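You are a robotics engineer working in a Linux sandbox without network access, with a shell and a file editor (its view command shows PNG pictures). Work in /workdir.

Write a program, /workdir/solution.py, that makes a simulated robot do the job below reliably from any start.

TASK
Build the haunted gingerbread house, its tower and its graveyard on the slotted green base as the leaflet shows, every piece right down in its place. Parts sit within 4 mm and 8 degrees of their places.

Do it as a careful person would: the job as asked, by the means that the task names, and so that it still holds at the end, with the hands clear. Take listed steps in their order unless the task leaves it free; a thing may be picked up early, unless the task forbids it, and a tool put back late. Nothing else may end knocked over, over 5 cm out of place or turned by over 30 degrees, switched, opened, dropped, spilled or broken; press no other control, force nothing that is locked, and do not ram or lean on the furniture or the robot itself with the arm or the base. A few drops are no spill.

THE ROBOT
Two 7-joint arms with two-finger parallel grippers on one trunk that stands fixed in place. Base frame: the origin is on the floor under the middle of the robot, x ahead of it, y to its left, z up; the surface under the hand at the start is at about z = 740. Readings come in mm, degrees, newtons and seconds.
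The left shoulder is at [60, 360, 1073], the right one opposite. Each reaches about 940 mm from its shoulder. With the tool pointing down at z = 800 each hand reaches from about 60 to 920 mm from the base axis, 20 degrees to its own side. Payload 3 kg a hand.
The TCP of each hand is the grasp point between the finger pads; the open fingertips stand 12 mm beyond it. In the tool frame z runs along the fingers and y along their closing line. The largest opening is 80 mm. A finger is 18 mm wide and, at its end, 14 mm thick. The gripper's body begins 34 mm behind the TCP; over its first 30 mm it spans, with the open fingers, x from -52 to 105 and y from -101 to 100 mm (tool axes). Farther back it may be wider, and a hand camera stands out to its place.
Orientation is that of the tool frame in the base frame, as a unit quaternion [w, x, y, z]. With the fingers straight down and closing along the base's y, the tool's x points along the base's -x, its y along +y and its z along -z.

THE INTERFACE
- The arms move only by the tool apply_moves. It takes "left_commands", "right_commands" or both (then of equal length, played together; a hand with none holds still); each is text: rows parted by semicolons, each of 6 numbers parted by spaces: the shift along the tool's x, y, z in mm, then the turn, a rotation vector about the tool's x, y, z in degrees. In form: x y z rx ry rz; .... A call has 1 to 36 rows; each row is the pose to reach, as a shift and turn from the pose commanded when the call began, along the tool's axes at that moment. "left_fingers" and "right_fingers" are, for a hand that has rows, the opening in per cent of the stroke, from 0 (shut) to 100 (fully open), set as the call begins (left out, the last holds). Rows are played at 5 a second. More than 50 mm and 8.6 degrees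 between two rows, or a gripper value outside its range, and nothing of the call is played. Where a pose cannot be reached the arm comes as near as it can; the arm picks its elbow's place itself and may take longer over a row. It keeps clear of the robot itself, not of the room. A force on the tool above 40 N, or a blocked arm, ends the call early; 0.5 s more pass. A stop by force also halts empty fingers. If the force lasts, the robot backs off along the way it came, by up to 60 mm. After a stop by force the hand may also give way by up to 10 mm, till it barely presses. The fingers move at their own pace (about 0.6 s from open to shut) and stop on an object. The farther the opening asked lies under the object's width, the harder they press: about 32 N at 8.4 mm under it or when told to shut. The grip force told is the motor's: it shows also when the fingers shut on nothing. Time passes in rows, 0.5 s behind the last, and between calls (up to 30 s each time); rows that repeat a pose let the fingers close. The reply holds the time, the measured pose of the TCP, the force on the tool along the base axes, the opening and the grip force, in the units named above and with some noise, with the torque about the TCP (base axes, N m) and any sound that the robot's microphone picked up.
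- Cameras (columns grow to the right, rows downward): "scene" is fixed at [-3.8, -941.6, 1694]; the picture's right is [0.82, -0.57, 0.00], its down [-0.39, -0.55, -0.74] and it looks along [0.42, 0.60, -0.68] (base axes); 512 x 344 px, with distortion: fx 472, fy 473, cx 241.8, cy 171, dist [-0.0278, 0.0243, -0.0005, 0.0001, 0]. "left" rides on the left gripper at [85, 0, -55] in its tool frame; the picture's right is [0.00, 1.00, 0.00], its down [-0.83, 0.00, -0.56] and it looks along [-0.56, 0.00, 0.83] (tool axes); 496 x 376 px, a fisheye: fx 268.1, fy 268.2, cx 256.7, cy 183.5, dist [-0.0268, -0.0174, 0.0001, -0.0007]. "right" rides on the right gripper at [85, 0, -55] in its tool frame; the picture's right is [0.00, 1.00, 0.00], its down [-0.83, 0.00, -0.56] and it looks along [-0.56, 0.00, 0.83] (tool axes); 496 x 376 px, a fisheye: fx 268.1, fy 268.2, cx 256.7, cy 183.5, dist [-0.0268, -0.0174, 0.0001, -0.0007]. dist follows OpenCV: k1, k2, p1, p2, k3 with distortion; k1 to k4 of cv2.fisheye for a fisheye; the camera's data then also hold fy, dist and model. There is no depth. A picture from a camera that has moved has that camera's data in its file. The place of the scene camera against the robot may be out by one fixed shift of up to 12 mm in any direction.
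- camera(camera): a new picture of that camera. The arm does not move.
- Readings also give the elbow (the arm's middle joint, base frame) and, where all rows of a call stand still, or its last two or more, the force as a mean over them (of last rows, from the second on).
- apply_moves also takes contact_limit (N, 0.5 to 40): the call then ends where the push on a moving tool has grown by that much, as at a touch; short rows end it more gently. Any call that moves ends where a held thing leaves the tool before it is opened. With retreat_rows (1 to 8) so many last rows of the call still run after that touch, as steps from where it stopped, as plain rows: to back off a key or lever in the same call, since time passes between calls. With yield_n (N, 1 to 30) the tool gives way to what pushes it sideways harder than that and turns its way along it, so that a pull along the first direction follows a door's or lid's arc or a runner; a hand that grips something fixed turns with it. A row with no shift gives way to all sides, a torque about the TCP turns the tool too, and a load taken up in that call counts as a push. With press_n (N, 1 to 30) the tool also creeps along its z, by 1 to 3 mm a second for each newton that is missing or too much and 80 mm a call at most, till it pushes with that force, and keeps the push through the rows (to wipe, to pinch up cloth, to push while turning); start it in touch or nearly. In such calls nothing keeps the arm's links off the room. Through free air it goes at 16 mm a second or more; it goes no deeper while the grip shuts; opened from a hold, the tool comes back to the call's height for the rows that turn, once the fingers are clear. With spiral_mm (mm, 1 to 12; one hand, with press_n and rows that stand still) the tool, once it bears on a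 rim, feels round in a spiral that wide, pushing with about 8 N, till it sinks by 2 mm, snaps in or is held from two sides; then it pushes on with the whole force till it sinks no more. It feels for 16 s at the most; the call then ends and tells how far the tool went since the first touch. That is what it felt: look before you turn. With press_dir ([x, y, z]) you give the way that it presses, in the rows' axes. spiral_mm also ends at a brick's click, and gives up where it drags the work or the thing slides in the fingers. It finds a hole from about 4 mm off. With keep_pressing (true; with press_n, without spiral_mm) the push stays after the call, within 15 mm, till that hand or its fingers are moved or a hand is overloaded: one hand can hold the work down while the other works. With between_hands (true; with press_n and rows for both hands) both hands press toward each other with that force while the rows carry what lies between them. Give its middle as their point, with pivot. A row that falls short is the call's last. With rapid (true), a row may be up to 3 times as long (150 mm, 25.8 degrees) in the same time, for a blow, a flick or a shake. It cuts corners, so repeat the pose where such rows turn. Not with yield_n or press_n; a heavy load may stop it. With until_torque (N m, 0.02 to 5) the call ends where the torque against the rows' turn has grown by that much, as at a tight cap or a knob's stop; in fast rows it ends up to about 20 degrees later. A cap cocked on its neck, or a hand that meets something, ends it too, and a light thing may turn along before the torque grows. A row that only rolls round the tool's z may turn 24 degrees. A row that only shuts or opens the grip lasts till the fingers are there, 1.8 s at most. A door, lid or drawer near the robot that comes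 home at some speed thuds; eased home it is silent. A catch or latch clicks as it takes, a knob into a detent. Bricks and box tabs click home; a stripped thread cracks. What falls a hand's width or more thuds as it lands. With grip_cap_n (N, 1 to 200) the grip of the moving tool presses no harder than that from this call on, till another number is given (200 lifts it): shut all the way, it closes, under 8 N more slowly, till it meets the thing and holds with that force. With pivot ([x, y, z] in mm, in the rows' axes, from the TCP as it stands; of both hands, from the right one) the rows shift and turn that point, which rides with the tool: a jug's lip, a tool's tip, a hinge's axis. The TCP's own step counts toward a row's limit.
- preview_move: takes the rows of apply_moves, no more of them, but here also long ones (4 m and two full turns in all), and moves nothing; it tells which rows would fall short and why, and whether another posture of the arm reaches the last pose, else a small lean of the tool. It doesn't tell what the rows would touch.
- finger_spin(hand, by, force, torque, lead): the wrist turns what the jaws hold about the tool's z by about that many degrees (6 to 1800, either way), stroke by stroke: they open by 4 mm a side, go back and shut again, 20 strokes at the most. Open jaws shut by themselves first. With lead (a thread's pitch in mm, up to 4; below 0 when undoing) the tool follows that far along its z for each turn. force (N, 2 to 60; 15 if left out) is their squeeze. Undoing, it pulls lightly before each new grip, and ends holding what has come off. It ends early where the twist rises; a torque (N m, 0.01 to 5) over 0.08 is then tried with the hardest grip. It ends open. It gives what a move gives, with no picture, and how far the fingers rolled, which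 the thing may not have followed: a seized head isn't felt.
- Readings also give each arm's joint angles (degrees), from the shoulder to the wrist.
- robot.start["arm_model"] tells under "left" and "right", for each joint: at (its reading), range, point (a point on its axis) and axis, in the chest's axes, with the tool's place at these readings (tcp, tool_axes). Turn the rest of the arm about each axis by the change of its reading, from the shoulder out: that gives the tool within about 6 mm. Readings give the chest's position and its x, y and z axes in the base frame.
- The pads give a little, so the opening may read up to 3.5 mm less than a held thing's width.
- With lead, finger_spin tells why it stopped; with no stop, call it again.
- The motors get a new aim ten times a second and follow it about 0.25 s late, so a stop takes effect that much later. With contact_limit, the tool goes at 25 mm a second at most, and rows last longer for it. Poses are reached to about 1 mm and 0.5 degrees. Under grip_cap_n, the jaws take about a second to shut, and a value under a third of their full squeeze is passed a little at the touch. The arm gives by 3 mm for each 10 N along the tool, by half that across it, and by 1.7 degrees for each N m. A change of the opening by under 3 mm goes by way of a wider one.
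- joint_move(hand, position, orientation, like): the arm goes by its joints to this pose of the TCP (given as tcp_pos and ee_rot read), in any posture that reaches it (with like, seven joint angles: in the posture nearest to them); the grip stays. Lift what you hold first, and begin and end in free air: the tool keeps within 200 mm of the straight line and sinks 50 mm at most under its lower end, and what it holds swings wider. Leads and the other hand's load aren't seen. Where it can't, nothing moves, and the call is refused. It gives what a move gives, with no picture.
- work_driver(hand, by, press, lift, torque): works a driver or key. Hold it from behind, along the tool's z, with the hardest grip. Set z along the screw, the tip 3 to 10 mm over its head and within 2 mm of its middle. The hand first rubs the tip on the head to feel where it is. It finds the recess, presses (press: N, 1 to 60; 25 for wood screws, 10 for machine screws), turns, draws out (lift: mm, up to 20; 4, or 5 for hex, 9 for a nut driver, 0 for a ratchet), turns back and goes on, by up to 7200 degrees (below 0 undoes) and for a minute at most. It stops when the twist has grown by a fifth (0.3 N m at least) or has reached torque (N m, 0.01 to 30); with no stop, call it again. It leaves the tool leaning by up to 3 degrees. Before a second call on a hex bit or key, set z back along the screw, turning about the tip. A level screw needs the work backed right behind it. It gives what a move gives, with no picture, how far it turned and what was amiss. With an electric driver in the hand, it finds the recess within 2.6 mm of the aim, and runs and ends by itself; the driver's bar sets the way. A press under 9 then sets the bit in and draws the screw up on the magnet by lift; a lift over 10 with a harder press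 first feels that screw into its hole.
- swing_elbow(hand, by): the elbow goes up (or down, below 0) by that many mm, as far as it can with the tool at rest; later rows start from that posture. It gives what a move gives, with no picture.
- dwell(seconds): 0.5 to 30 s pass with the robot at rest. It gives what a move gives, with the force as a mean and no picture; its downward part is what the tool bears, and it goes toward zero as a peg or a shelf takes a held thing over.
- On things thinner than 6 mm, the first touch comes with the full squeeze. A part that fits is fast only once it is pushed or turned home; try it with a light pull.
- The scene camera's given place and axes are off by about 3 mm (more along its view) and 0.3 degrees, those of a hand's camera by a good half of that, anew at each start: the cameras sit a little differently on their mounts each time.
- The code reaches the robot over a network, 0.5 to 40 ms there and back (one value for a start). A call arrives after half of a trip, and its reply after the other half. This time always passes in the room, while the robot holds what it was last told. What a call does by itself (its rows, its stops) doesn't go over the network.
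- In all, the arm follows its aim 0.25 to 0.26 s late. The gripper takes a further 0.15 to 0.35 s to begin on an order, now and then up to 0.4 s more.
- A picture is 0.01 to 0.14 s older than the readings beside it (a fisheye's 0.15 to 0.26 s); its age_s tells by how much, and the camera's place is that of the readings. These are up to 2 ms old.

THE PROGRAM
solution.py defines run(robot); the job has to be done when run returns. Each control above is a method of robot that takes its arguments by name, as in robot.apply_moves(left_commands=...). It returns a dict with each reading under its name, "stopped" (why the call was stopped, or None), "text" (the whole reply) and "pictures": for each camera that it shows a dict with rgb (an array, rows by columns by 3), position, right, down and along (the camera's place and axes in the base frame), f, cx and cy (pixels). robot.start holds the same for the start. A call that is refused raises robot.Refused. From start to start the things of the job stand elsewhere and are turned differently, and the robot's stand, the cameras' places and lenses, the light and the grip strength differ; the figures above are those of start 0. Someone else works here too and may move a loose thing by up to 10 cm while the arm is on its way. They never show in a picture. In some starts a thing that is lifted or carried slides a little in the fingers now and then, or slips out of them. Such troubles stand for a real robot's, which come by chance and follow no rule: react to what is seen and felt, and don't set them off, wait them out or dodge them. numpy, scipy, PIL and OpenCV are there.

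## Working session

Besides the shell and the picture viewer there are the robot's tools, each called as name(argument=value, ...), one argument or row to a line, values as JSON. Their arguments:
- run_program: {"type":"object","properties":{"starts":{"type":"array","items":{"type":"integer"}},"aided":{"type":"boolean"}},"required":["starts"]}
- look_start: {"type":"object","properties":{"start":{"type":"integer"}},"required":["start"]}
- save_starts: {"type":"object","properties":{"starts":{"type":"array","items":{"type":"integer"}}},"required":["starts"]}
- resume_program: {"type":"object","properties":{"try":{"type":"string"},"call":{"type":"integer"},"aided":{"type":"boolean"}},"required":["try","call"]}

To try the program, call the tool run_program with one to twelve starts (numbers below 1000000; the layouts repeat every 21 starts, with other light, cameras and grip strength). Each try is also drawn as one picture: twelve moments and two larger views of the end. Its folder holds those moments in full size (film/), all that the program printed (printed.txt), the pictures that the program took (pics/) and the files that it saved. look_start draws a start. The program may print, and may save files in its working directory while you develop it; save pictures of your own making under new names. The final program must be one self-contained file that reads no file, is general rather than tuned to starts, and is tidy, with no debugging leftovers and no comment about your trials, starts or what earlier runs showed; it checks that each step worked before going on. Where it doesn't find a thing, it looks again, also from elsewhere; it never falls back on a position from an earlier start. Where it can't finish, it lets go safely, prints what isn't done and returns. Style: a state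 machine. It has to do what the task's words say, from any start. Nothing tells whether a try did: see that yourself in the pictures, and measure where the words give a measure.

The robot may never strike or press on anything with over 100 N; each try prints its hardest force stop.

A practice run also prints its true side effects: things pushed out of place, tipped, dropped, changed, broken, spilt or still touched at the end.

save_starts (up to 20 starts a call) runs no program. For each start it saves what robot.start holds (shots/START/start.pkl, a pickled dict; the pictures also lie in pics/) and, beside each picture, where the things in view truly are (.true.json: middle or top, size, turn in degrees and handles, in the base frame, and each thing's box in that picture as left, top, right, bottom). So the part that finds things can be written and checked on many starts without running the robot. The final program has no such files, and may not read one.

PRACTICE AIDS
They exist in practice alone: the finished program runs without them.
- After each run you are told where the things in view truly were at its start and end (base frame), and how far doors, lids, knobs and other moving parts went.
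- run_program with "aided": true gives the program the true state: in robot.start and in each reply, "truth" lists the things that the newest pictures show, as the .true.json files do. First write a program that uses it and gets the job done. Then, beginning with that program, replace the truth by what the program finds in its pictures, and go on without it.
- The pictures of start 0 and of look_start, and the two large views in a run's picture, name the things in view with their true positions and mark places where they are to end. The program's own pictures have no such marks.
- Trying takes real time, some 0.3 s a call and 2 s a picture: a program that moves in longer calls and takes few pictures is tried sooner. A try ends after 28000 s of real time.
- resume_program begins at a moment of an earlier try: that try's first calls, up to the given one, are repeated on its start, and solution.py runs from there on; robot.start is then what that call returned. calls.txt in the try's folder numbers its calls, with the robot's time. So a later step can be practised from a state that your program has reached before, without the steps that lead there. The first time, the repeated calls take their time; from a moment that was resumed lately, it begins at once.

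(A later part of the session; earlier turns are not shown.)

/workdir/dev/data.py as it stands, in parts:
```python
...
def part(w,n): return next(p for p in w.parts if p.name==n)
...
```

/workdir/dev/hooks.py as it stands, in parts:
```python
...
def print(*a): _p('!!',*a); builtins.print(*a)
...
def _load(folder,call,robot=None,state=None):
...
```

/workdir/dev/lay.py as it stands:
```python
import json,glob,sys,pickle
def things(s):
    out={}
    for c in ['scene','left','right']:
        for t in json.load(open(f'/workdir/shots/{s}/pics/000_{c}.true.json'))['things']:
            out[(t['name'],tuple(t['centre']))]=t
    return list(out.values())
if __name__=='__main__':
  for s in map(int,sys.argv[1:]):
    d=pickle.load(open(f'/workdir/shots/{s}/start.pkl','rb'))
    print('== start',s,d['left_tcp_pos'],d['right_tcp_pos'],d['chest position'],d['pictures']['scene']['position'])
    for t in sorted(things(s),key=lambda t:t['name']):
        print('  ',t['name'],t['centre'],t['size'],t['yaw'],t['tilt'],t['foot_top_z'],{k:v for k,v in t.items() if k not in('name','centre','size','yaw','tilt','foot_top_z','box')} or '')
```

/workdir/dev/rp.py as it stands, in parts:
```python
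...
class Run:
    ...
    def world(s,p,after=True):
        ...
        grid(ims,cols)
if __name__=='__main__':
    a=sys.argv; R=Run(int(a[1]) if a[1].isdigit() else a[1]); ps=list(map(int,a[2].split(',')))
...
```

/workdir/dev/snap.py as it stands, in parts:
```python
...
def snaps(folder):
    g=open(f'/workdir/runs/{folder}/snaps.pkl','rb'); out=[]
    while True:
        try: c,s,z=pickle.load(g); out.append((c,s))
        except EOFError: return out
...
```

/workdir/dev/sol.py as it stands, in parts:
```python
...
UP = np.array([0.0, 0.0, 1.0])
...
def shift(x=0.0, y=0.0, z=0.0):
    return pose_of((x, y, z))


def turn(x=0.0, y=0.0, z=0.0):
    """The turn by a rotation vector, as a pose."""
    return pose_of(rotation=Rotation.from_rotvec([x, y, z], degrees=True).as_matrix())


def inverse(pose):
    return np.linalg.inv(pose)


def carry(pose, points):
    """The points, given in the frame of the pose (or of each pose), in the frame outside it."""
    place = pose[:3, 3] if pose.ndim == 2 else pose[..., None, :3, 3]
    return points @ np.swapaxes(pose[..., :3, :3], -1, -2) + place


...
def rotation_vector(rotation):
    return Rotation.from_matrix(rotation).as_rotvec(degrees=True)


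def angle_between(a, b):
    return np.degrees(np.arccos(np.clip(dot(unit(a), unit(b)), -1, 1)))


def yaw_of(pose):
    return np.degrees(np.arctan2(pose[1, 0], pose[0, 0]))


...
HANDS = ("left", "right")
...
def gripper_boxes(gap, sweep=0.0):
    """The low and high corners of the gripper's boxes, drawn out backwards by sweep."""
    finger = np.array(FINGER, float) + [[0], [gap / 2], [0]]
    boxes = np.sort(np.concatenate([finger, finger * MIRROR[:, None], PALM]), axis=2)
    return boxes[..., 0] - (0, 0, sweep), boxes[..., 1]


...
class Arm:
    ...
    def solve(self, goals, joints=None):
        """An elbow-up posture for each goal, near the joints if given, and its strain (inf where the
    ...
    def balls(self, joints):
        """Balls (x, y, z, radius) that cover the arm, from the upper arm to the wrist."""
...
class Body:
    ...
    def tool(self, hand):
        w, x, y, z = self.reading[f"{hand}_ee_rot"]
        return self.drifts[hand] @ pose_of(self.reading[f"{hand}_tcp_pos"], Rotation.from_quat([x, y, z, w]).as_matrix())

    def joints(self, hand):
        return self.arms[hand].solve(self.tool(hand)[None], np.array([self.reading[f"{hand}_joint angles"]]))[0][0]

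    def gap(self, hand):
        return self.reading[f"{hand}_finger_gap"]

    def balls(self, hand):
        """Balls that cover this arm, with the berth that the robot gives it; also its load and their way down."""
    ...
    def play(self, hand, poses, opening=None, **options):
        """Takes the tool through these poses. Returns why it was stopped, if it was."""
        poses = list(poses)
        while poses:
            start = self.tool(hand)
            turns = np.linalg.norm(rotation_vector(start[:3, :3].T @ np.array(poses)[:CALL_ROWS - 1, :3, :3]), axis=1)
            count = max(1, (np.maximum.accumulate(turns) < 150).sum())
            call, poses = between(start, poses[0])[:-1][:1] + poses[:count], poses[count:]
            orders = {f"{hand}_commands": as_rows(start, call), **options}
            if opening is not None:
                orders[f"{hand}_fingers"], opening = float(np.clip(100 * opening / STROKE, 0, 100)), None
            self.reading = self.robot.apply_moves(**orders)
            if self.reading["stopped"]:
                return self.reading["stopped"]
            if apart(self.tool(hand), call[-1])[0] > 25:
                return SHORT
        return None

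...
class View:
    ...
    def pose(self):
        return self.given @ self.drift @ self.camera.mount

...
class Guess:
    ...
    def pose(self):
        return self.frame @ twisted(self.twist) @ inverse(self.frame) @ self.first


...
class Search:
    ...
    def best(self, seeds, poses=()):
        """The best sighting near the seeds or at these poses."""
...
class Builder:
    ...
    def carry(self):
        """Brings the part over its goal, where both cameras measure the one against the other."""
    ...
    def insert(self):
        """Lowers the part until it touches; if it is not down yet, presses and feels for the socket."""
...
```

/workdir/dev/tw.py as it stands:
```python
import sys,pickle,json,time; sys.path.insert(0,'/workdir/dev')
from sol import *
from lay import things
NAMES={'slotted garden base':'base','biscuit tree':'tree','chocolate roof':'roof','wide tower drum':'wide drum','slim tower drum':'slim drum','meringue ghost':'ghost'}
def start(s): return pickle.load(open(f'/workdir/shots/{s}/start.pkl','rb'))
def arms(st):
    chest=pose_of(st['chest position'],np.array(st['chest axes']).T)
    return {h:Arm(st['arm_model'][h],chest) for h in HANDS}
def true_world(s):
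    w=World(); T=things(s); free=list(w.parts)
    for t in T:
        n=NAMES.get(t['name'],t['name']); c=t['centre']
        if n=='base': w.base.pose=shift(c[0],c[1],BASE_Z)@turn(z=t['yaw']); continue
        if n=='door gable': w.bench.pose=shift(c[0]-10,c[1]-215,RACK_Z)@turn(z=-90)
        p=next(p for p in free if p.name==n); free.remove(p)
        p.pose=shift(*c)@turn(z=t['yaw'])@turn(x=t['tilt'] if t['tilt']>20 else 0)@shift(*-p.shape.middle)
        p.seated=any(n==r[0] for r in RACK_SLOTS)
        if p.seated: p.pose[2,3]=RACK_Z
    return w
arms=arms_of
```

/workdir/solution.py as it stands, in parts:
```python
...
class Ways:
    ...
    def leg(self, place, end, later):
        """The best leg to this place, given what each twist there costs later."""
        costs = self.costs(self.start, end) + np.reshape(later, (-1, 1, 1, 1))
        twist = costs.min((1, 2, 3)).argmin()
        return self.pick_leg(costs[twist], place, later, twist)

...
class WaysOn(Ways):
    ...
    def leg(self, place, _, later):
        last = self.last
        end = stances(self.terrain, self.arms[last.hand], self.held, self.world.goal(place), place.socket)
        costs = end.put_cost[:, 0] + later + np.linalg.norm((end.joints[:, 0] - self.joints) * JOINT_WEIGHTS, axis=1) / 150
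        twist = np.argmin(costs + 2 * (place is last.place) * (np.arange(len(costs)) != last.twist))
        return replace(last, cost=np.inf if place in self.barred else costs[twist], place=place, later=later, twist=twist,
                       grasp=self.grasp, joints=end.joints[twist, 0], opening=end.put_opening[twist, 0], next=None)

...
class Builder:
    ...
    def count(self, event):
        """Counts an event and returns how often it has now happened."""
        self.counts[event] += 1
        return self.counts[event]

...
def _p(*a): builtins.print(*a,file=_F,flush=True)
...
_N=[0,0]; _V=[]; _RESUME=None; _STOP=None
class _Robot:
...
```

```bash
cd /workdir/dev; cat src/80_eyes.py; cat dg.sh snap.py; ls ../ ; ls ../*023* | head -30
```

```text
# ----------------------------------------------------------------------------------------------
# Looking
# ----------------------------------------------------------------------------------------------

# The right hand's stops for a survey, in the bench's frame (x, y, z, heading); the left's are their mirror images.
SURVEY_STOPS = ((90, -130, 255, -10), (420, -110, 255, 15), (300, 20, 255, 0), (130, 0, 200, 80), (-40, 0, 180, -50))
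# Poses of a camera that looks at the origin from one unit away.
OUTLOOKS = np.array([turn(z=heading) @ turn(x=-90 - rise) @ shift(z=-1) @ turn(z=roll)
                     for heading, rise, roll in product(range(0, 360, 20), (22, 38, 55, 75), (180, 135, 225, 90, 270))])
SEARCH_ORDER = ("roof", "spire", "wide drum", "slim drum", "chimney", "pumpkin", "window gable", "door gable",
                "side wall", "tree", "fence", "gravestone", "ghost")
LIKELY, CLEAR = 0.45, 0.35


class Eyes:
    """Takes pictures with the hands' cameras and keeps the world in step with them."""

    def __init__(self, body):
        self.body, self.world = body, body.world
        self.cameras, self.calibrated = {hand: Camera() for hand in HANDS}, False

    def grippers(self, *hands):
        return [(gripper_shape(round(self.body.gap(hand))), self.body.tool(hand)) for hand in hands]

    def look(self, *hands):
        """New views, one from each of these hands, brought into line with the base and the bench."""
        body = self.body
        body.rest()
        pictures = [body.robot.camera(camera=hand)["pictures"][hand] for hand in hands]
        body.drifts.update({hand: np.eye(4) for hand in hands})
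        body.place_loads()
        views = [View(picture, self.cameras[hand], self.grippers(*HANDS)) for hand, picture in zip(hands, pictures)]
        if self.calibrated:
            self.align(views, [self.world.base, self.world.bench], (4.5, 3, 2, 1.5))
        return views

    def align(self, views, grounds, reaches, across=0.6, heading=0.15):
        """Fits new views and these grounds to each other, and notes the drifts of the hands that took them."""
        guesses = [level_guess(ground, ground.pose, across, heading=heading) for ground in grounds]
        fit(views, guesses, self.world.seen(), reaches, drifting=True)
        for guess in guesses:
            self.world.put_ground(guess.thing, guess.pose)
        for hand, view in product(HANDS, views):
            if view.camera is self.cameras[hand]:
                self.body.drifts[hand] = view.given @ view.drift @ inverse(view.given)
        for view in views:
            view.grippers = self.grippers(*HANDS)
        self.body.place_loads()

    def lens(self, hand):
        return self.body.tool(hand) @ LENS

    def outlook(self, hand, spots, distances, others, taken):
        """The cost and the posture of this hand's best view of these spots (places and normals) past the
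        other things. It is to look along none of the lines of sight already taken."""
        body, arm, (at, normals) = self.body, self.body.arms[hand], spots
        lenses = np.tile(OUTLOOKS, (len(distances), 1, 1, 1))
        lenses[..., :3, 3] = at.mean(0) + lenses[..., :3, 3] * np.reshape(distances, (-1, 1, 1))
        lenses = lenses.reshape(-1, 4, 4)
        tools = lenses @ inverse(LENS)
        joints, costs = arm.solve(tools)
        costs += (angle_between(tools[:, :3, 2], -UP) / 60) ** 2 + np.linalg.norm(lenses[:, :3, 3] - at.mean(0), axis=1) / 90
        costs += np.linalg.norm((joints - body.joints(hand)) * JOINT_WEIGHTS, axis=1) / 120
        costs += sum(5 * (lenses[:, :3, 2] @ sight).clip(-1 if body.loads[OTHER[hand]] else 0, 1) ** 2 for sight in taken)
        balls = body.balls(OTHER[hand]) if body.loads[OTHER[hand]] else body.arms[OTHER[hand]].trunk
        screens = screens_of(others) + (self.grippers(OTHER[hand]) if body.loads[OTHER[hand]] else [])
        live = np.nonzero(np.isfinite(costs))[0]
        live = live[body.room_along(hand, joints[live], body.terrain(), balls, (STROKE, 40)) > 14]
        eyes, which = np.unique(lenses[live, :3, 3].round(), axis=0, return_inverse=True)
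        shown = np.array([dot(unit(eye - at), normals).clip(0, 0.6) @ in_sight(eye, at, screens) for eye in eyes])
        if not shown.any():
            return np.inf, None
        costs = costs[live] + 6 * (1 - shown[which.ravel()] / shown.max())
        return costs.min(), joints[live[costs.argmin()]]

    def move_to_see(self, hands, thing, taken=(), distances=(170, 240, 330), spots=None):
        """Brings the best placed of these hands to where its camera sees the thing, or these spots of it,
        well. Returns that hand, or None."""
        spots = telling_spots(thing.shape, 40) if spots is None else spots
        spots = carry(thing.pose, spots["at"]), spots["normal"] @ thing.pose[:3, :3].T
        outlooks = {hand: self.outlook(hand, spots, distances, self.world.seen(thing), taken) for hand in hands}
        hand = min(hands, key=lambda hand: outlooks[hand][0])
        if outlooks[hand][1] is None:
            return None
        try:
            self.body.travel(hand, outlooks[hand][1], STROKE if self.body.gap(hand) < STROKE - 5 else None)
        except Setback as setback:
            print(f"looking: {setback}")
            return None
        return hand

    def look_closely(self, thing, views=(), **options):
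        """A close view of the thing, if one can be had, from a side that these views do not show it from."""
        taken = [unit(thing.middle - view.eye) for view in views]
        hand = self.move_to_see(HANDS, thing, taken, **options)
        return self.look(hand) if hand else []

    def find_ground(self, thing, views, seeds=1):
        """Searches the views for the base, the bench or the leaflet. Returns whether it was found."""
        search = Search(views, self.world, thing)
        found = search.best(search.seeds(seeds))
        if found is None or found.worth < CLEAR:
            return False
        if thing.pose is None or thing is self.world.leaflet:
            thing.pose = found.pose
        else:
            self.world.put_ground(thing, found.pose)
        return True

    def shows(self, ground, views):
        verdict = judge(views, ground.shape, ground.pose, self.world.seen(ground))
        return verdict.edges > 0.55 or verdict.seen < 150

    def follow_ground(self, ground, views):
        """Fits new views to the base or the bench alone, searching for it if it has moved. Returns whether they show it."""
        self.align(views, [ground], (2, 1.5))
        if not self.shows(ground, views):
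            self.align(views, [ground], (12, 8, 5, 3, 1.5), 10, 4)
        if not self.shows(ground, views) and self.find_ground(ground, views):
            self.align(views, [ground], (4.5, 3, 2, 1.5), 3, 1)
        return self.shows(ground, views)

    def calibrate(self, views):
        """Fits the base, the bench, the cameras' mounts and the views' drifts together."""
        world = self.world
        guesses = [level_guess(ground, ground.pose) for ground in (world.base, world.bench)]
        fit(views, guesses, world.seen(), (6, 4, 3, 2, 1.5), True, list(self.cameras.values()))
        for guess in guesses:
            world.put_ground(guess.thing, guess.pose)
        self.calibrated = True

    def first_sight(self):
        """Finds the base and the bench roughly, from where the hands are or else from above the table."""
        world, body = self.world, self.body
        views = self.look(*HANDS)
        for ahead, aside in ((0, 0), (150, 100), (150, -150)):
            if all(thing.pose is not None or self.find_ground(thing, views) for thing in (world.base, world.bench)):
                return
            for hand, arm in body.arms.items():
                above = shift(430 + ahead, (1 + aside / 360) * arm.shoulder[1] / 1.5, 1120) @ DOWN
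                body.travel(hand, arm.solve(above[None])[0][0])
                views += self.look(hand)
        raise Setback("the base or its mat is not to be seen")

    def survey_views(self, aside):
        """Views of the whole bench, from stops that are moved aside by so much."""
        views = []
        for hand, side in zip(HANDS, (-1, 1)):
            stops = [shift(side * (x + aside), y - abs(aside), z) @ turn(z=90 + side * heading) for x, y, z, heading in SURVEY_STOPS]
            postures, strains = self.body.arms[hand].solve(self.world.bench.pose @ np.array(stops) @ DOWN)
            for joints in postures[np.isfinite(strains)]:
                self.body.travel(hand, joints, STROKE if self.body.gap(hand) < STROKE - 5 else None)
                views += self.look(hand)
            self.body.park(hand)
        return views

    def take(self, part, found):
        """Notes a sighting. The heading that marks gave before stays, unless this sighting shows them as well."""
        part.pose, part.seated, part.doubt = found.pose, found.lie is Lie.SEATED, int(found.lie is not Lie.SEATED)
        if found.faced >= min(part.faced, WELL_FACED):
            part.pose, part.faced = found.pose @ found.spin, found.faced

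    def confirm(self, part, views, at_least=0):
        """Fits the part to the views near where it was. Returns whether they show it there, or else less of its
        outline than they would have to at least (pixels) for that to be told."""
        found = Search(views, self.world, part).near(part.kind.seatings(part.pose) if part.seated else [part.pose], part.seated)
        if found.worth > LIKELY:
            self.take(part, found)
        return found.worth > LIKELY or found.verdict.seen < at_least

    def search(self, part, views, seeds=None):
        """Searches the views for the part, all over or near the seeds, and where it was. Returns whether it was found."""
        last = [] if part.pose is None else [part.pose]
        part.pose, part.seated, part.faced = None, False, 0.0
        search = Search(views, self.world, part)
        seeds = search.seeds(5 if part.name == "ghost" or part.fallen else 3, last) if seeds is None else seeds
        found = search.best(seeds, last)
        if found is not None and found.worth > LIKELY:
            self.take(part, found)
        return part.pose is not None

    def make_sure(self, part, views):
        """Takes close views of a part that a search has found, until they agree with the search."""
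        close = []
        for _ in range(4):
            before = part.pose
            close += self.look_closely(part, close)
            if not self.search(part, views + close, None if part.name == "ghost" else [part.middle]):
                if not self.search(part, views + close):
                    return
            same = np.linalg.norm(carry(before, part.shape.middle) - part.middle) < 6
            if same and angle_between(before[:3, 2], part.pose[:3, 2]) < 12:
                break
        self.find_face(part, close)

    def find_face(self, part, views):
        """Looks at a part that has one face from where that face may be, until it is seen well."""
        views = list(views)
        for _ in range(4):
            if part.kind.faces > 1 or part.faced > WELL_FACED:
                return
            close = self.look_closely(part, views[-1:] * (not part.faced), spots=part.kind.marks)
            views, part.faced = views + close, 0.0
            if not close or not self.confirm(part, views):
                return

    def survey(self, aside):
        """Looks the whole bench over and finds the parts that are not in their places yet."""
        world = self.world
        if world.bench.pose is None or world.base.pose is None:
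            self.first_sight()
        views = self.survey_views(aside)
        if not (self.find_ground(world.base, views) and self.find_ground(world.bench, views)):
            raise Setback("the base or its mat is not to be seen")
        self.calibrate(views)
        self.find_ground(world.leaflet, views, 3)
        spare = sorted(world.spare_parts(), key=lambda part: SEARCH_ORDER.index(part.name))
        for part in spare:
            racks = [socket for socket in world.sockets(part) if socket.on == "bench" and socket.kind == part.name]
            if part.pose is None and part.kind.sides == 2 and racks:
                part.pose, part.seated = world.goal(racks[0]), True
        doubted = [part for part in spare if part.pose is None
                   or not (self.confirm(part, views) or (part.seated and self.confirm(part, self.look_closely(part))))]
        for part in doubted:
            part.pose = None
        for part in [part for part in doubted if self.search(part, views)]:
            self.make_sure(part, views)
        for part in doubted:
            part.fallen |= part.pose is None

    def find_again(self, part):
        """Looks for a part around where it was last known to be. Returns whether it was found."""
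        views = []
        for _ in range(2):
            views += self.look_closely(part, views, distances=(300,))
        last = part.pose
        for ground in (self.world.bench, self.world.base):
            if not self.shows(ground, views):
                self.follow_ground(ground, views)
        if views and self.search(part, views):
            self.make_sure(part, views)
        return part.pose is not None and part.pose is not last

    def measure_load(self, hand, views):
        """Fits the part in this hand to the views. Returns whether they show it there."""
        part, in_tool = self.body.loads[hand]
        tool, others, best = self.body.tool(hand), self.world.seen(part), (0, None)
        frame, cocking = tool @ shift(z=PAD_Z), 0.25 if self.body.gap(hand) < 10 else 1.2
        for x, z, swing in product((0, -5, 5), (0, 5), (0, -12, 12)):
            first = frame @ shift(x, 0, z) @ turn(y=swing) @ inverse(frame) @ tool @ in_tool
            loose = 1 if x or z or swing else 0.4
            guess = Guess(part, first, frame, (3 * loose, 0.6, 3 * loose, cocking, 8 * loose, cocking))
            fit(views, [guess], others, (4, 3, 2, 1.5))
            edges = judge(views, part.shape, guess.pose, others).edges - 0.1 * (loose - 0.4)
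            best = max(best, (edges, guess.pose), key=lambda found: found[0])
            if best[0] > 0.75:
                break
        if best[0] < CLEAR:
            return False
        part.pose = best[1]
        spin, faced, _ = read_marks(views, part.kind, part.pose, others)
        if part.kind.faces > 1 and faced > min(part.faced, WELL_FACED):
            part.pose, part.faced = part.pose @ spin, faced
        self.body.loads[hand] = part, inverse(tool) @ part.pose
        return True

    def measure_seat(self, part, goal, views):
        """Fits a part that should be seated at the goal, from further sides if these views do not show it
        sitting right. Returns whether it does sit right, or None if it is not to be seen there."""
        views = list(views)
        for more in (True, True, False):
            search = Search(views, self.world, part)
            found = search.near(part.kind.seatings(goal), True)
            raised = search.near([shift(z=rise) @ goal for rise in (5, PEG)], True)
            found = raised if raised.worth > found.worth + 0.1 else found
            right = np.linalg.norm(carry(found.pose, part.shape.middle) - carry(goal, part.shape.middle)) < 3
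            right &= angle_between(found.pose[:3, 2], UP) < 4
            close = [] if (right and found.worth > 0.6) or not more else self.look_closely(part, views[-2:])
            if not close:
                break
            views += close
        if found.worth < LIKELY:
            return None
        self.take(part, found)
        return right
#!/bin/bash
# dg.sh folder from_time to_time : condensed log
awk -v a=$2 -v b=$3 '{buf=buf $0 "\n"} /^\[[0-9]+s/{t=substr($1,2)+0; if(t>=a&&t<=b) printf "%s",buf; buf=""}' /workdir/runs/$1/dbg.txt | grep -v "follow_ground .* True\|stop: stopped in row . (.* hand): the force on the tool changed\|\] lift\|find_ground .* True" | sed 's/-0\.0,/0,/g; s/ 0\.0,/ 0,/g; s/, /,/g; s/^ *//; s/ cpu[0-9.]*//; s/stopped in row/row/' | cut -c1-${4:-135}
import sys,os; os.chdir('/tmp'); sys.path.insert(0,'/workdir/dev')
from data import *
import data
exec(open('/workdir/dev/hooks.py').read().split('import io, zlib')[1].join(['import io,zlib\n_Robot=type(None)\n','']))
def snaps(folder):
    g=open(f'/workdir/runs/{folder}/snaps.pkl','rb'); out=[]
    while True:
        try: c,s,z=pickle.load(g); out.append((c,s))
        except EOFError: return out
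def at(folder,call,state=None): return _load(folder,call,None,state)[0]
class Aim: pass
dev
pics
runs
shots
solution.py
start0ls: cannot access '../*023*': No such file or directory
```

```bash
cd /workdir/dev; ls ../runs | tail -12; ls ../runs/023_start129; cat ../runs/023_start129/calls.txt | sed -n '295,330p' | cut -c1-200; python - <<'E'
import sys; sys.path.insert(0,'/workdir/dev')
from snap import *
print([x for x in snaps('023_start129') if 270<x[0]<345])
E
```

```text
020_start95
021_start0
022_start105
022_start108
023_start109
023_start113
023_start117
023_start118
023_start121
023_start124
023_start125
023_start129
calls.txt
dbg.txt
film
film.png
log.pkl
pics
printed.txt
snaps.pkl
solution.py
295 597.9 s camera
296 597.9 s camera
297 599.3 s apply_moves
298 600.4 s apply_moves
299 601.1 s apply_moves
300 602.0 s apply_moves
301 602.9 s apply_moves
302 605.4 s apply_moves
303 606.8 s apply_moves
304 608.3 s apply_moves
305 609.4 s dwell
306 609.4 s camera
307 609.4 s camera
308 615.5 s apply_moves
309 619.1 s apply_moves
310 620.1 s dwell
311 620.1 s camera
312 621.4 s apply_moves
313 623.1 s apply_moves
314 623.9 s apply_moves
315 624.6 s apply_moves
316 625.3 s apply_moves
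317 627.0 s apply_moves
318 628.4 s apply_moves
319 636.5 s apply_moves
320 643.2 s apply_moves
321 648.2 s apply_moves
322 649.2 s dwell
323 649.2 s camera
324 649.2 s camera
325 651.1 s apply_moves
326 652.2 s apply_moves
327 653.0 s apply_moves
328 653.8 s apply_moves
329 654.5 s apply_moves
330 656.9 s apply_moves
[(273, 'INSERT'), (280, 'CHECK'), (283, 'PLAN'), (283, 'PICK'), (290, 'LIFT'), (291, 'CARRY'), (296, 'INSERT'), (304, 'CHECK'), (307, 'PLAN'), (307, 'PICK'), (317, 'LIFT'), (318, 'CARRY'), (324, 'INSERT'), (332, 'CHECK'), (335, 'PLAN'), (335, 'PICK'), (343, 'LIFT'), (344, 'CARRY')]
```

```bash
cd /workdir/dev; cat hooks.py; cat data.py | head -60
```

```text
import time, pickle, resource, builtins, traceback
_T0=time.time(); _LOG=[]; _B=[None]; _LAST=[None]; _F=open('dbg.txt','w')
def _p(*a): builtins.print(*a,file=_F,flush=True)
def print(*a): _p('!!',*a); builtins.print(*a)
def _r(a,n=1): return np.round(np.asarray(a,float),n).tolist()
def _tw(a,b):
    d=inverse(a)@b; return _r(np.r_[d[:3,3],rotation_vector(d[:3,:3])])
def _wrap(cls,name,after):
    f=getattr(cls,name)
    def g(self,*a,**k):
        r=f(self,*a,**k); after(self,r,*a,**k); return r
    setattr(cls,name,g)
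def _state(name):
    f=getattr(Builder,name)
    def g(self):
        c=time.process_time(); _B[0]=self
        try:
            r=f(self); _snap(self,r)
            if _STOP and _STOP(self,name,r): return State.DONE
            return r
        finally:
            l=self.leg
            _p(f"[{self.body.reading['clock']:.0f}s c{_N[0]} p{_N[1]} cpu{time.process_time()-c:.1f}] {name}"+(f" {l.part.name} {l.hand} cost {l.cost:.1f} w{l.width:.0f} lean {angle_between((l.part.pose@l.grasp)[:3,2],-UP):.0f} -> {l.place.on} {l.place.kind} step {l.place.step}" if l and name=='plan' and l.part.pose is not None else ''))
            w=self.world
            _LOG.append((name,_N[0],_N[1],[(t.pose,t.seated,t.faced,t.doubt) for t in [w.base,w.bench,w.leaflet]+w.parts],[w.parts.index(p.part) if p.part else None for p in w.places],{h:(c.mount,c.tints) for h,c in self.eyes.cameras.items()} if name=='survey' else None))
            pickle.dump((_LOG,_V),open('log.pkl','wb'))
    setattr(Builder,name,g)
for _n in State:
    if _n is not State.DONE: _state(_n.name.lower())
_N=[0,0]; _V=[]; _RESUME=None; _STOP=None
class _Robot:
    def __init__(s,r): s.r=r; s.start=r.start; s.Refused=r.Refused
    def __getattr__(s,n):
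        def g(**k):
            _N[0]+=1; _N[1]+=n=='camera'
            r=getattr(s.r,n)(**k)
            if n=='apply_moves' and (r['stopped'] or 'press_n' in k):
                h='left' if 'left_commands' in k else 'right'
                _p('      stop:',str(r['stopped'])[:70],'F',r[h+'_contact_force'],'spiral' if 'spiral_mm' in k else 'press' if 'press_n' in k else '',[v for q,v in r.items() if 'first touch' in q])
            if n=='apply_moves': _LAST[0]=k,r['text']
            snd=[(q,v) for q,v in r.items() if 'sound' in q or 'heard' in q]
            if snd: _p('      sound',snd)
            return r
        return g
def _look(self,r,*hands):
    b=self.body; w=self.world
    for h,v in zip(hands,r): _V.append((h,[(b.gap(x),b.tool(x)) for x in HANDS],[t.pose for t in [w.base,w.bench,w.leaflet]+w.parts],self.cameras[h].mount,{x:(w.parts.index(l[0]),l[1]) for x,l in b.loads.items() if l},v.drift))
_wrap(Eyes,'look',_look)
_judge=judge; _last=[None,True]
def judge(views,shape,pose,others):
    v=_judge(views,shape,pose,others)
    if _last[0] is None or _last[1] or v.edges>_last[0].edges: _last[0]=v
    return v
_found=[None]
_wrap(Search,'near',lambda s,r,*a:_found.__setitem__(0,r) if _found[0] is None or r.worth>_found[0].worth else None)
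_wrap(Search,'best',lambda s,r,*a:_found.__setitem__(0,r))
def _moved(cls,name,get):
    f=getattr(cls,name)
    def g(self,*a,**k):
        _found[0]=None; _last[:]=None,name!='measure_load'
        t=get(self,*a); p=None if t.pose is None else t.pose.copy(); r=f(self,*a,**k); q=t.pose; v=_found[0].verdict if _found[0] else _last[0]
        _p(f"    {name} {t.name} p{_N[1]}",r,_tw(p,q) if p is not None and q is not None and name!='search' else None if q is None else (_r(q[:3,3]),round(angle_between(q[:3,2],UP)),t.seated),f"e{v.edges:.2f} n{v.seen:.0f}" if v else '',f"w{_found[0].worth:.2f}" if _found[0] else '', f'faced {t.faced:.1f}' if t.faced else '')
        return r
    setattr(cls,name,g)
for _n in ('follow_ground','confirm','search','measure_seat','find_ground'): _moved(Eyes,_n,lambda s,t,*a:t)
_moved(Eyes,'measure_load',lambda s,h,*a:s.body.loads[h][0])
def _short(self,r,hand,poses,*a,**k):
    if r=='the arm fell short': _p('      SHORT',_LAST[0][0],'\n',_LAST[0][1])
_wrap(Body,'play',_short)
_lg=Builder.let_go
def _let_go(self,o,*a):
    h=self.leg.hand
    if self.leg.place.part is None and self.leg.place.pose is not None: _p('    release',_tw(self.goal(),self.leg.part.pose),'F',self.body.reading[h+'_contact_force'],'gap',self.body.gap(h),'lean %.0f'%angle_between(self.body.tool(h)[:3,2],-UP))
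    _lg(self,o,*a)
Builder.let_go=_let_go
def run(robot):
    try:
        if _RESUME:
            b,st,n=_load(_RESUME[0],_RESUME[1],_Robot(robot),*_RESUME[2:]); _N[0]=n[0]; b.body.reading=robot.start
            def first(): del b.survey; return State[st]
            b.survey=first; b.run()
        else: Builder(_Robot(robot)).run()
    except Exception: _p(traceback.format_exc()); raise
    w=_B[0].world
    _p('final',[(p.name,_r(p.middle,0)) for p in w.parts if p.pose is not None])
    print('sim %.0f s, real %.0f s, cpu %.0f s, mem %.0f MB'%(_B[0].body.reading['clock'],time.time()-_T0,time.process_time(),resource.getrusage(0).ru_maxrss/1000))
import io, zlib
_FIXED={**{('k',n):k for n,k in KINDS.items()},**{('s',n):k.shape for n,k in KINDS.items()},('b',0):BASE,('b',1):BENCH,('b',2):LEAFLET}
_IDS={id(v):k for k,v in _FIXED.items()}
class _Pk(pickle.Pickler):
    def persistent_id(s,o): return 'robot' if isinstance(o,_Robot) else _IDS.get(id(o))
def _snap(b,state):
    r=b.body.reading; b.body.reading={k:v for k,v in r.items() if k not in('pictures','arm_model')}
    f=io.BytesIO()
    class P(_Pk):
        def reducer_override(s,o):
            if type(o).__name__ in _CLASSES and type(o) is globals()[type(o).__name__]: return (_new,(type(o).__name__,),o.__dict__)
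            return NotImplemented
        def persistent_id(s,o): return 'new' if o is _new else _Pk.persistent_id(s,o)
    P(f).dump((b,state.name,list(_N))); b.body.reading=r
    with open('snaps.pkl','ab') as g: pickle.dump((_N[0],state.name,zlib.compress(f.getvalue())),g)
_CLASSES=('Builder','World','Body','Eyes','Camera','Arm','Thing','Place',"Leg","Aim")
def _new(n): return object.__new__(globals()[n])
def _load(folder,call,robot=None,state=None):
    g=open(f'/workdir/runs/{folder}/snaps.pkl','rb')
    while True:
        c,s,z=pickle.load(g)
        if c==call and state in (None,s): break
    class U(pickle.Unpickler):
        def persistent_load(s,k): return robot if k=='robot' else _new if k=='new' else _FIXED[tuple(k)]
    return U(io.BytesIO(zlib.decompress(z))).load()
from tw import *
import glob
def pic(f):
    p=json.load(open(f.replace('.png','.json'))); p['rgb']=cv2.imread(f)[...,::-1].copy(); return p
def survey(s):
    d=glob.glob(f'/workdir/runs/01[23]_start{s}')[0]
    cams={h:Camera() for h in HANDS}; V=[]
    for f in sorted(glob.glob(d+'/pics/*.png')):
        if 'scene' in f: continue
        h=f.split('_')[-1][:-4]; p=pic(f)
        T=pose_of(p['position'],np.array([p['right'],p['down'],p['along']]).T)@inverse(LENS)
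        v=View(p,cams[h],[(gripper_shape(80),T)]); v.file=f; v.hand=h; V.append(v)
    return V
def labels(v,w,step=2):
    "solid colour id per pixel, thing index"
    g=np.stack(np.meshgrid(np.arange(0,496,step),np.arange(0,376,step)),-1); rays=v.rays(g.reshape(-1,2).astype(float))
    depth=np.where(rays[:,2]<0,(TABLE_Z-v.eye[2])/np.minimum(rays[:,2],-1e-6),np.inf)
    P=carry(inverse(w.bench.pose),v.eye+rays*np.minimum(depth,5000)[:,None]); lab=np.where((np.abs(P[:,0])<520)&(P[:,1]>-195)&(P[:,1]<185),PALE,-1)
    for t in w.seen():
        e,r=carry(inverse(t.pose),v.eye),rays@t.pose[:3,:3]
        near=np.nonzero(np.linalg.norm(np.cross(r,t.shape.middle-e),axis=1)<t.shape.radius)[0]
        if not len(near): continue
        for so in t.shape.solids:
            d=so.entry(e,r[near]); m=d<depth[near]; depth[near[m]]=d[m]; lab[near[m]]=so.colour if not getattr(t,'skip',0) else -1
    for sh,T in v.grippers: lab[sh.entry(T,v.eye,rays)<depth]=-1
    lab[np.linalg.norm(g.reshape(-1,2)-v.centre,axis=1)>245]=-1
    return lab.reshape(g.shape[:2])

def rays(v,pixels):
    flat=(pixels-v.centre)/v.focal; angle=bent=np.maximum(np.linalg.norm(flat,axis=-1,keepdims=True),1e-9)
    for _ in range(8): angle=np.minimum(bent/np.polyval(v.bend,angle**2),1.4)
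    return np.concatenate([flat/bent*np.sin(angle),np.cos(angle)],-1)@v.pose[:3,:3].T
View.rays=rays
COL=np.array([(100,100,100),(80,140,255),(230,190,120),(0,160,0),(130,60,0),(160,0,200),(255,120,0),(220,0,0),(0,70,70),(70,0,40),(255,255,0),(0,0,60)],np.float32)
def classes(v): return np.einsum('cij,ck->ijk',v.chances,COL).clip(0,255).astype(np.uint8)
def overlay(v,things,k=1,box=None,others=None):
    im=(255*(v.rgb/255)**.75).astype(np.uint8); x0,y0,x1,y1=box or (0,0,496,376)
    im=cv2.warpAffine(im,np.array([[k,0,-k*x0],[0,k,-k*y0]],float),(int(k*(x1-x0)),int(k*(y1-y0))),flags=cv2.INTER_CUBIC)
    for t in things:
        e,px,o=visible_outline(v,t.shape,t.pose,[a for a in (others or things) if a is not t])
        for p in px: cv2.circle(im,(int(round((p[0]-x0)*k*8)),int(round((p[1]-y0)*k*8))),5 if k<2 else 8,(0,255,255),-1,cv2.LINE_AA,3)
    return im[::-1,::-1]
def crop(v,t,things,n=200,m=1.25):
    c=v.pixels(t.middle); r=t.shape.radius*v.scale(t.middle)*m
    return cv2.resize(overlay(v,[t],n/2/r,(c[0]-r,c[1]-r,c[0]+r,c[1]+r),things),(n,n))
def grid(ims,cols,out='/workdir/dev/a.png'):
    ims=list(ims)
    while len(ims)%cols: ims.append(0*ims[0])
    cv2.imwrite(out,np.vstack([np.hstack(ims[i:i+cols]) for i in range(0,len(ims),cols)])[...,::-1])
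def text(im,t):
    im=np.ascontiguousarray(im); cv2.putText(im,t,(3,13),0,.42,(255,255,0),1); return im
def load(d,sel=None):
    cams={h:Camera() for h in HANDS}; V=[]
    for f in sorted(glob.glob(d+'/pics/*.png')):
        if 'scene' in f: continue
        h=f.split('_')[-1][:-4]; p=pic(f)
        T=pose_of(p['position'],np.array([p['right'],p['down'],p['along']]).T)@inverse(LENS)
        v=View(p,cams[h],[(gripper_shape(80),T)]); v.file=f; v.hand=h; v.n=int(f.split('/')[-1][:3]); V.append(v)
    return V
def staged(s):
```

```bash
cd /workdir/dev; export OMP_NUM_THREADS=1; cat tw.py | head -20; ls ../runs/023_start129/film | head -20; sed -n 1,3p ../runs/023_start129/printed.txt | cut -c1-200; bash dg.sh 023_start129 590 700 160
```

```text
import sys,pickle,json,time; sys.path.insert(0,'/workdir/dev')
from sol import *
from lay import things
NAMES={'slotted garden base':'base','biscuit tree':'tree','chocolate roof':'roof','wide tower drum':'wide drum','slim tower drum':'slim drum','meringue ghost':'ghost'}
def start(s): return pickle.load(open(f'/workdir/shots/{s}/start.pkl','rb'))
def arms(st):
    chest=pose_of(st['chest position'],np.array(st['chest axes']).T)
    return {h:Arm(st['arm_model'][h],chest) for h in HANDS}
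def true_world(s):
    w=World(); T=things(s); free=list(w.parts)
    for t in T:
        n=NAMES.get(t['name'],t['name']); c=t['centre']
        if n=='base': w.base.pose=shift(c[0],c[1],BASE_Z)@turn(z=t['yaw']); continue
        if n=='door gable': w.bench.pose=shift(c[0]-10,c[1]-215,RACK_Z)@turn(z=-90)
        p=next(p for p in free if p.name==n); free.remove(p)
        p.pose=shift(*c)@turn(z=t['yaw'])@turn(x=t['tilt'] if t['tilt']>20 else 0)@shift(*-p.shape.middle)
        p.seated=any(n==r[0] for r in RACK_SLOTS)
        if p.seated: p.pose[2,3]=RACK_Z
    return w
arms=arms_of
00_0s.png
01_41s.png
02_98s.png
03_156s.png
04_228s.png
05_334s.png
06_536s.png
07_746s.png
08_986s.png
09_1155s.png
10_1357s.png
11_1557s.png
insert: the chimney stopped 11 mm short
insert: the chimney stopped 11 mm short
sim 1556 s, real 2014 s, cpu 218 s, mem 410 MB
measure_load roof p69 True [0.5,-0.3,-0.2,-0.1,-0.5,-0.2] e0.90 n989  
[598s c296 p69] carry
release [0.2,-1.4,0.7,-0.1,-0.2,0.2] F [0.3,-0.1,0.0] gap 21.6 lean 10
[608s c304 p69] insert
measure_seat roof p71 True [-0.1,0.5,-0.3,0.1,-0.2,0.2] e0.86 n954 w1.09 
[609s c307 p71] check
[609s c307 p71] plan wide drum right cost 2.4 w40 lean 45 -> base wide drum step 5
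confirm wide drum p72 True [-1.1,-0.4,0,0,0,0.0] e1.00 n286 w1.05 faced 60.0
[627s c317 p72] pick
measure_load wide drum p74 True [-2.4,0.3,0.3,-0.1,1.4,1.6] e0.74 n495  faced 11.4
[649s c324 p74] carry
release [-0.4,-0.3,0.9,-0.1,0.2,-0.3] F [0.5,-0.9,0.2] gap 39.1 lean 46
[660s c332 p74] insert
measure_seat wide drum p76 True [0.3,0.4,-0.9,-0.4,-0.1,3.3] e0.90 n390 w1.27 faced 11.2
[661s c335 p76] check
[661s c335 p76] plan slim drum right cost 7.5 w32 lean 34 -> wide drum slim drum step 5
confirm slim drum p77 True [0.0,0.1,-2.5,-2.7,1.3,-1.2] e0.82 n329 w1.23 faced 44.9
[682s c343 p77] pick
```

```bash
cd /workdir/dev; export OMP_NUM_THREADS=1; cat > rt.py <<'E'
"rt.py FOLDER CALL [STATE] thing: replays a state's travels on a fake robot and prints the room to a thing"
import sys; sys.path.insert(0,'/workdir/dev')
from snap import *
import sol
class Stop(Exception): pass
class Fake:
    Refused=KeyError
    def __init__(s,b): s.b=b; s.log=[]; s.J={h:b.body.joints(h) for h in HANDS}
    def apply_moves(s,**k):
        b=s.b.body; h='left' if 'left_commands' in k else 'right'; r=dict(b.reading)
        T=inverse(b.drifts[h])@b.tool(h); P=[T]
        for row in k[h+'_commands'].split(';'):
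            v=list(map(float,row.split())); P.append(T@shift(*v[:3])@turn(*v[3:]))
        J=[s.J[h]]
        for p in P[1:]: J.append(b.arms[h].solve(p[None],J[-1][None])[0][0])
        s.J[h]=J[-1]; g0=r[h+'_finger_gap']
        if h+'_fingers' in k: r[h+'_finger_gap']=k[h+'_fingers']*.8
        r[h+'_tcp_pos']=P[-1][:3,3]; q=Rotation.from_matrix(P[-1][:3,:3]).as_quat(); r[h+'_ee_rot']=np.r_[q[3],q[:3]]; r[h+'_joint angles']=J[-1]; r['stopped']=None
        s.log.append((h,np.array([b.drifts[h]@p for p in P]),np.array(J),(g0,r[h+'_finger_gap']),b.loads[h])); return r
    def dwell(s,**k): raise Stop
def replay(folder,call,state=None):
    b,st,n=_load(folder,call,None,state); f=Fake(b); b.body.robot=f
    try: getattr(b,st.lower())()
    except Stop: pass
    return b,f.log
from snap import _load
def smooth(P,n=4):
    return np.array([P[0]]+[q for a,c in zip(P,P[1:]) for q in [shift(*(t*(c-a)[:3,3]))@a@turn(*(t*rotation_vector(a[:3,:3].T@c[:3,:3]))) for t in np.linspace(0,1,n+1)[1:]]])
if __name__=='__main__':
    b,log=replay(sys.argv[1],int(sys.argv[2]),sys.argv[3])
    t=next(p for p in b.world.parts if p.name==sys.argv[4]); S=carry(t.pose,t.shape.skin); print('thing',t.pose[:3,3].round(),yaw_of(t.pose))
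    for h,P,J,g,load in log:
        print(h,len(P),g)
        Q=smooth(P)
        for i,(p,j) in enumerate(zip(P,J)):
            lo,hi=gripper_boxes(max(g)); best=(1e9,)
            for q in Q[max(0,4*i-3):4*i+1]:
                L=carry(inverse(q),S); d=np.linalg.norm(np.maximum(0,np.maximum(lo-L[:,None],L[:,None]-hi)),axis=2)
                k=np.unravel_index(d.argmin(),d.shape); best=min(best,(d.min(),k[1],L[k[0]].round().tolist()))
            B=b.body.arms[h].balls(j[None])[0]; da=(np.linalg.norm(B[:,None,:3]-S,axis=2)-B[:,3:]).min(1)
            dl=cdist(carry(p@load[1],load[0].shape.skin),S).min() if load else 999
            if min(best[0],da.min(),dl)<45: print('  ',i,p[:3,3].round(),'lean %.0f'%angle_between(p[:3,2],-UP),'hand %.0f box %d at %s'%best,'arm %.0f (%d)'%(da.min(),da.argmin()),'load %.0f'%dl)
E
python rt.py 023_start129 307 PICK roof; python rt.py 023_start129 318 CARRY roof
```

```text
thing [727. -69. 821.] 92.35029751988915
left 17 (80.1, 80.1)
right 16 (31.8, 58.0)
   0 [726. -60. 934.] lean 10 hand 32 box 3 at [-9.0, -12.0, 39.0] arm 190 (2) load 999
   1 [746. -80. 924.] lean 14 hand 16 box 0 at [-11.0, 31.0, 28.0] arm 173 (2) load 999
   2 [ 770. -104.  914.] lean 18 hand 13 box 0 at [-16.0, 36.0, 23.0] arm 152 (2) load 999
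   3 [ 793. -125.  905.] lean 22 hand 31 box 0 at [-40.0, 31.0, 3.0] arm 131 (2) load 999
   4 [ 813. -145.  896.] lean 25 hand 35 box 9 at [-68.0, 43.0, -27.0] arm 111 (2) load 999
   5 [ 829. -159.  889.] lean 28 hand 40 box 9 at [-89.0, 10.0, -27.0] arm 96 (2) load 999
thing [727. -69. 821.] 92.35029751988915
right 36 (39.1, 39.1)
right 32 (39.1, 39.1)
   28 [ 752. -165.  891.] lean 46 hand 53 box 0 at [-11.0, 50.0, 63.0] arm 212 (2) load 31
   29 [ 748. -166.  862.] lean 46 hand 33 box 0 at [-13.0, 45.0, 43.0] arm 193 (2) load 18
   30 [ 746. -167.  847.] lean 45 hand 24 box 0 at [-3.0, 43.0, 34.0] arm 185 (2) load 18
   31 [ 743. -167.  833.] lean 45 hand 14 box 0 at [9.0, 39.0, 25.0] arm 176 (2) load 19
left 22 (80.1, 80.1)
```

```bash
cd /workdir/dev; cat build.py; python build.py hooks; cat >> ../solution.py <<'E'

_RESUME=('023_start129',304,'CHECK')
_STOP=lambda s,name,r: name=='check' and s.leg.part.name=='wide drum'
_ga=_Robot.__getattr__
def _ga2(s,n):
    f=_ga(s,n)
    def g(**k):
        r=f(**k)
        if n=='apply_moves':
            h='left' if 'left_commands' in k else 'right'
            t=s.r.camera(camera='scene').get('truth')
            _p('   T',_N[0],h,k[h+'_commands'].count(';')+1,r[h+'_tcp_pos'],r[h+'_contact_force'],r[h+'_joint angles'],[(x['name'],x.get('centre',x.get('top'))) for x in t if 'roof' in x['name'] or 'gable' in x['name']])
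        return r
    return g
_Robot.__getattr__=_ga2
E
```

```text
import glob,sys
src=''.join(open(f).read() for f in sorted(glob.glob('/workdir/dev/src/*.py'))).rstrip()+'\n'
open('/workdir/dev/sol.py','w').write(src)
if len(sys.argv)>1:
    extra=''.join('\n\n'+open(f'/workdir/dev/{a}.py').read() for a in sys.argv[1:] if a!='final')
    open('/workdir/solution.py','w').write(src+extra)
```

resume_program(
  try="023_start129",
  call=304,
  aided=true,
)

```text
start 129: the program ran to its end; ended at 660 s after 51 calls; force stops 0; side effects: none; picture: runs/024_start129/film.png
truly, at the start (base frame, mm): slotted garden base middle [800.0, -47.0, 760.0], turned 3.0 degrees; door gable middle [790.0, 123.0, 813.0], turned -90.0 degrees; window gable middle [880.0, 123.0, 813.0], turned -90.0 degrees; side wall middle [735.0, 123.0, 789.0], turned -90.0 degrees; side wall middle [790.0, 228.0, 789.0], turned -90.0 degrees; biscuit tree middle [880.0, 228.0, 805.0], turned -90.0 degrees; fence middle [680.0, 123.0, 775.0], turned -90.0 degrees; fence middle [735.0, 228.0, 775.0], turned -90.0 degrees; gravestone middle [668.0, -287.0, 778.0], turned -90.0 degrees; gravestone middle [668.0, -345.0, 778.0], turned -90.0 degrees; gravestone middle [668.0, -403.0, 778.0], turned -90.0 degrees; chocolate roof middle [816.0, -518.0, 783.0], turned 97.0 degrees; chimney middle [769.0, -210.0, 769.0], turned -126.0 degrees; wide tower drum middle [940.0, -236.0, 783.0], turned 133.0 degrees; slim tower drum middle [715.0, -522.0, 756.0], turned -180.0 degrees; spire middle [854.0, -247.0, 781.0], turned 153.0 degrees
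truly, at the end (base frame, mm): slotted garden base middle [697.0, -95.0, 760.0], turned -88.0 degrees; door gable middle [692.0, -70.0, 817.0], turned -87.0 degrees; window gable middle [769.0, -67.0, 817.0], turned -88.0 degrees; side wall middle [728.0, -110.0, 793.0], turned 2.0 degrees; side wall middle [725.0, -28.0, 793.0], turned 2.0 degrees; biscuit tree middle [880.0, 228.0, 805.0], turned -90.0 degrees; fence middle [680.0, 123.0, 775.0], turned -90.0 degrees; fence middle [735.0, 228.0, 775.0], turned -90.0 degrees; gravestone middle [668.0, -287.0, 778.0], turned -90.0 degrees; gravestone middle [668.0, -345.0, 778.0], turned -90.0 degrees; gravestone middle [668.0, -403.0, 778.0], turned -90.0 degrees; chocolate roof middle [739.0, -68.0, 859.0], turned 92.0 degrees; chimney middle [720.0, -427.0, 773.0], turned 90.0 degrees; wide tower drum middle [741.0, -165.0, 790.0], turned -90.0 degrees; slim tower drum middle [715.0, -522.0, 756.0], turned -180.0 degrees; spire middle [854.0, -247.0, 781.0], turned 153.0 degrees
not done: step 5, slim drum
not done: step 6, spire
not done: step 6, chimney
not done: step 7, pumpkin
not done: step 7, ghost
not done: step 7, tree
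not done: step 8, gravestone
not done: step 8, gravestone
not done: step 8, gravestone
not done: step 9, fence
not done: step 9, fence
sim 660 s, real 574 s, cpu 6 s, mem 254 MB
```

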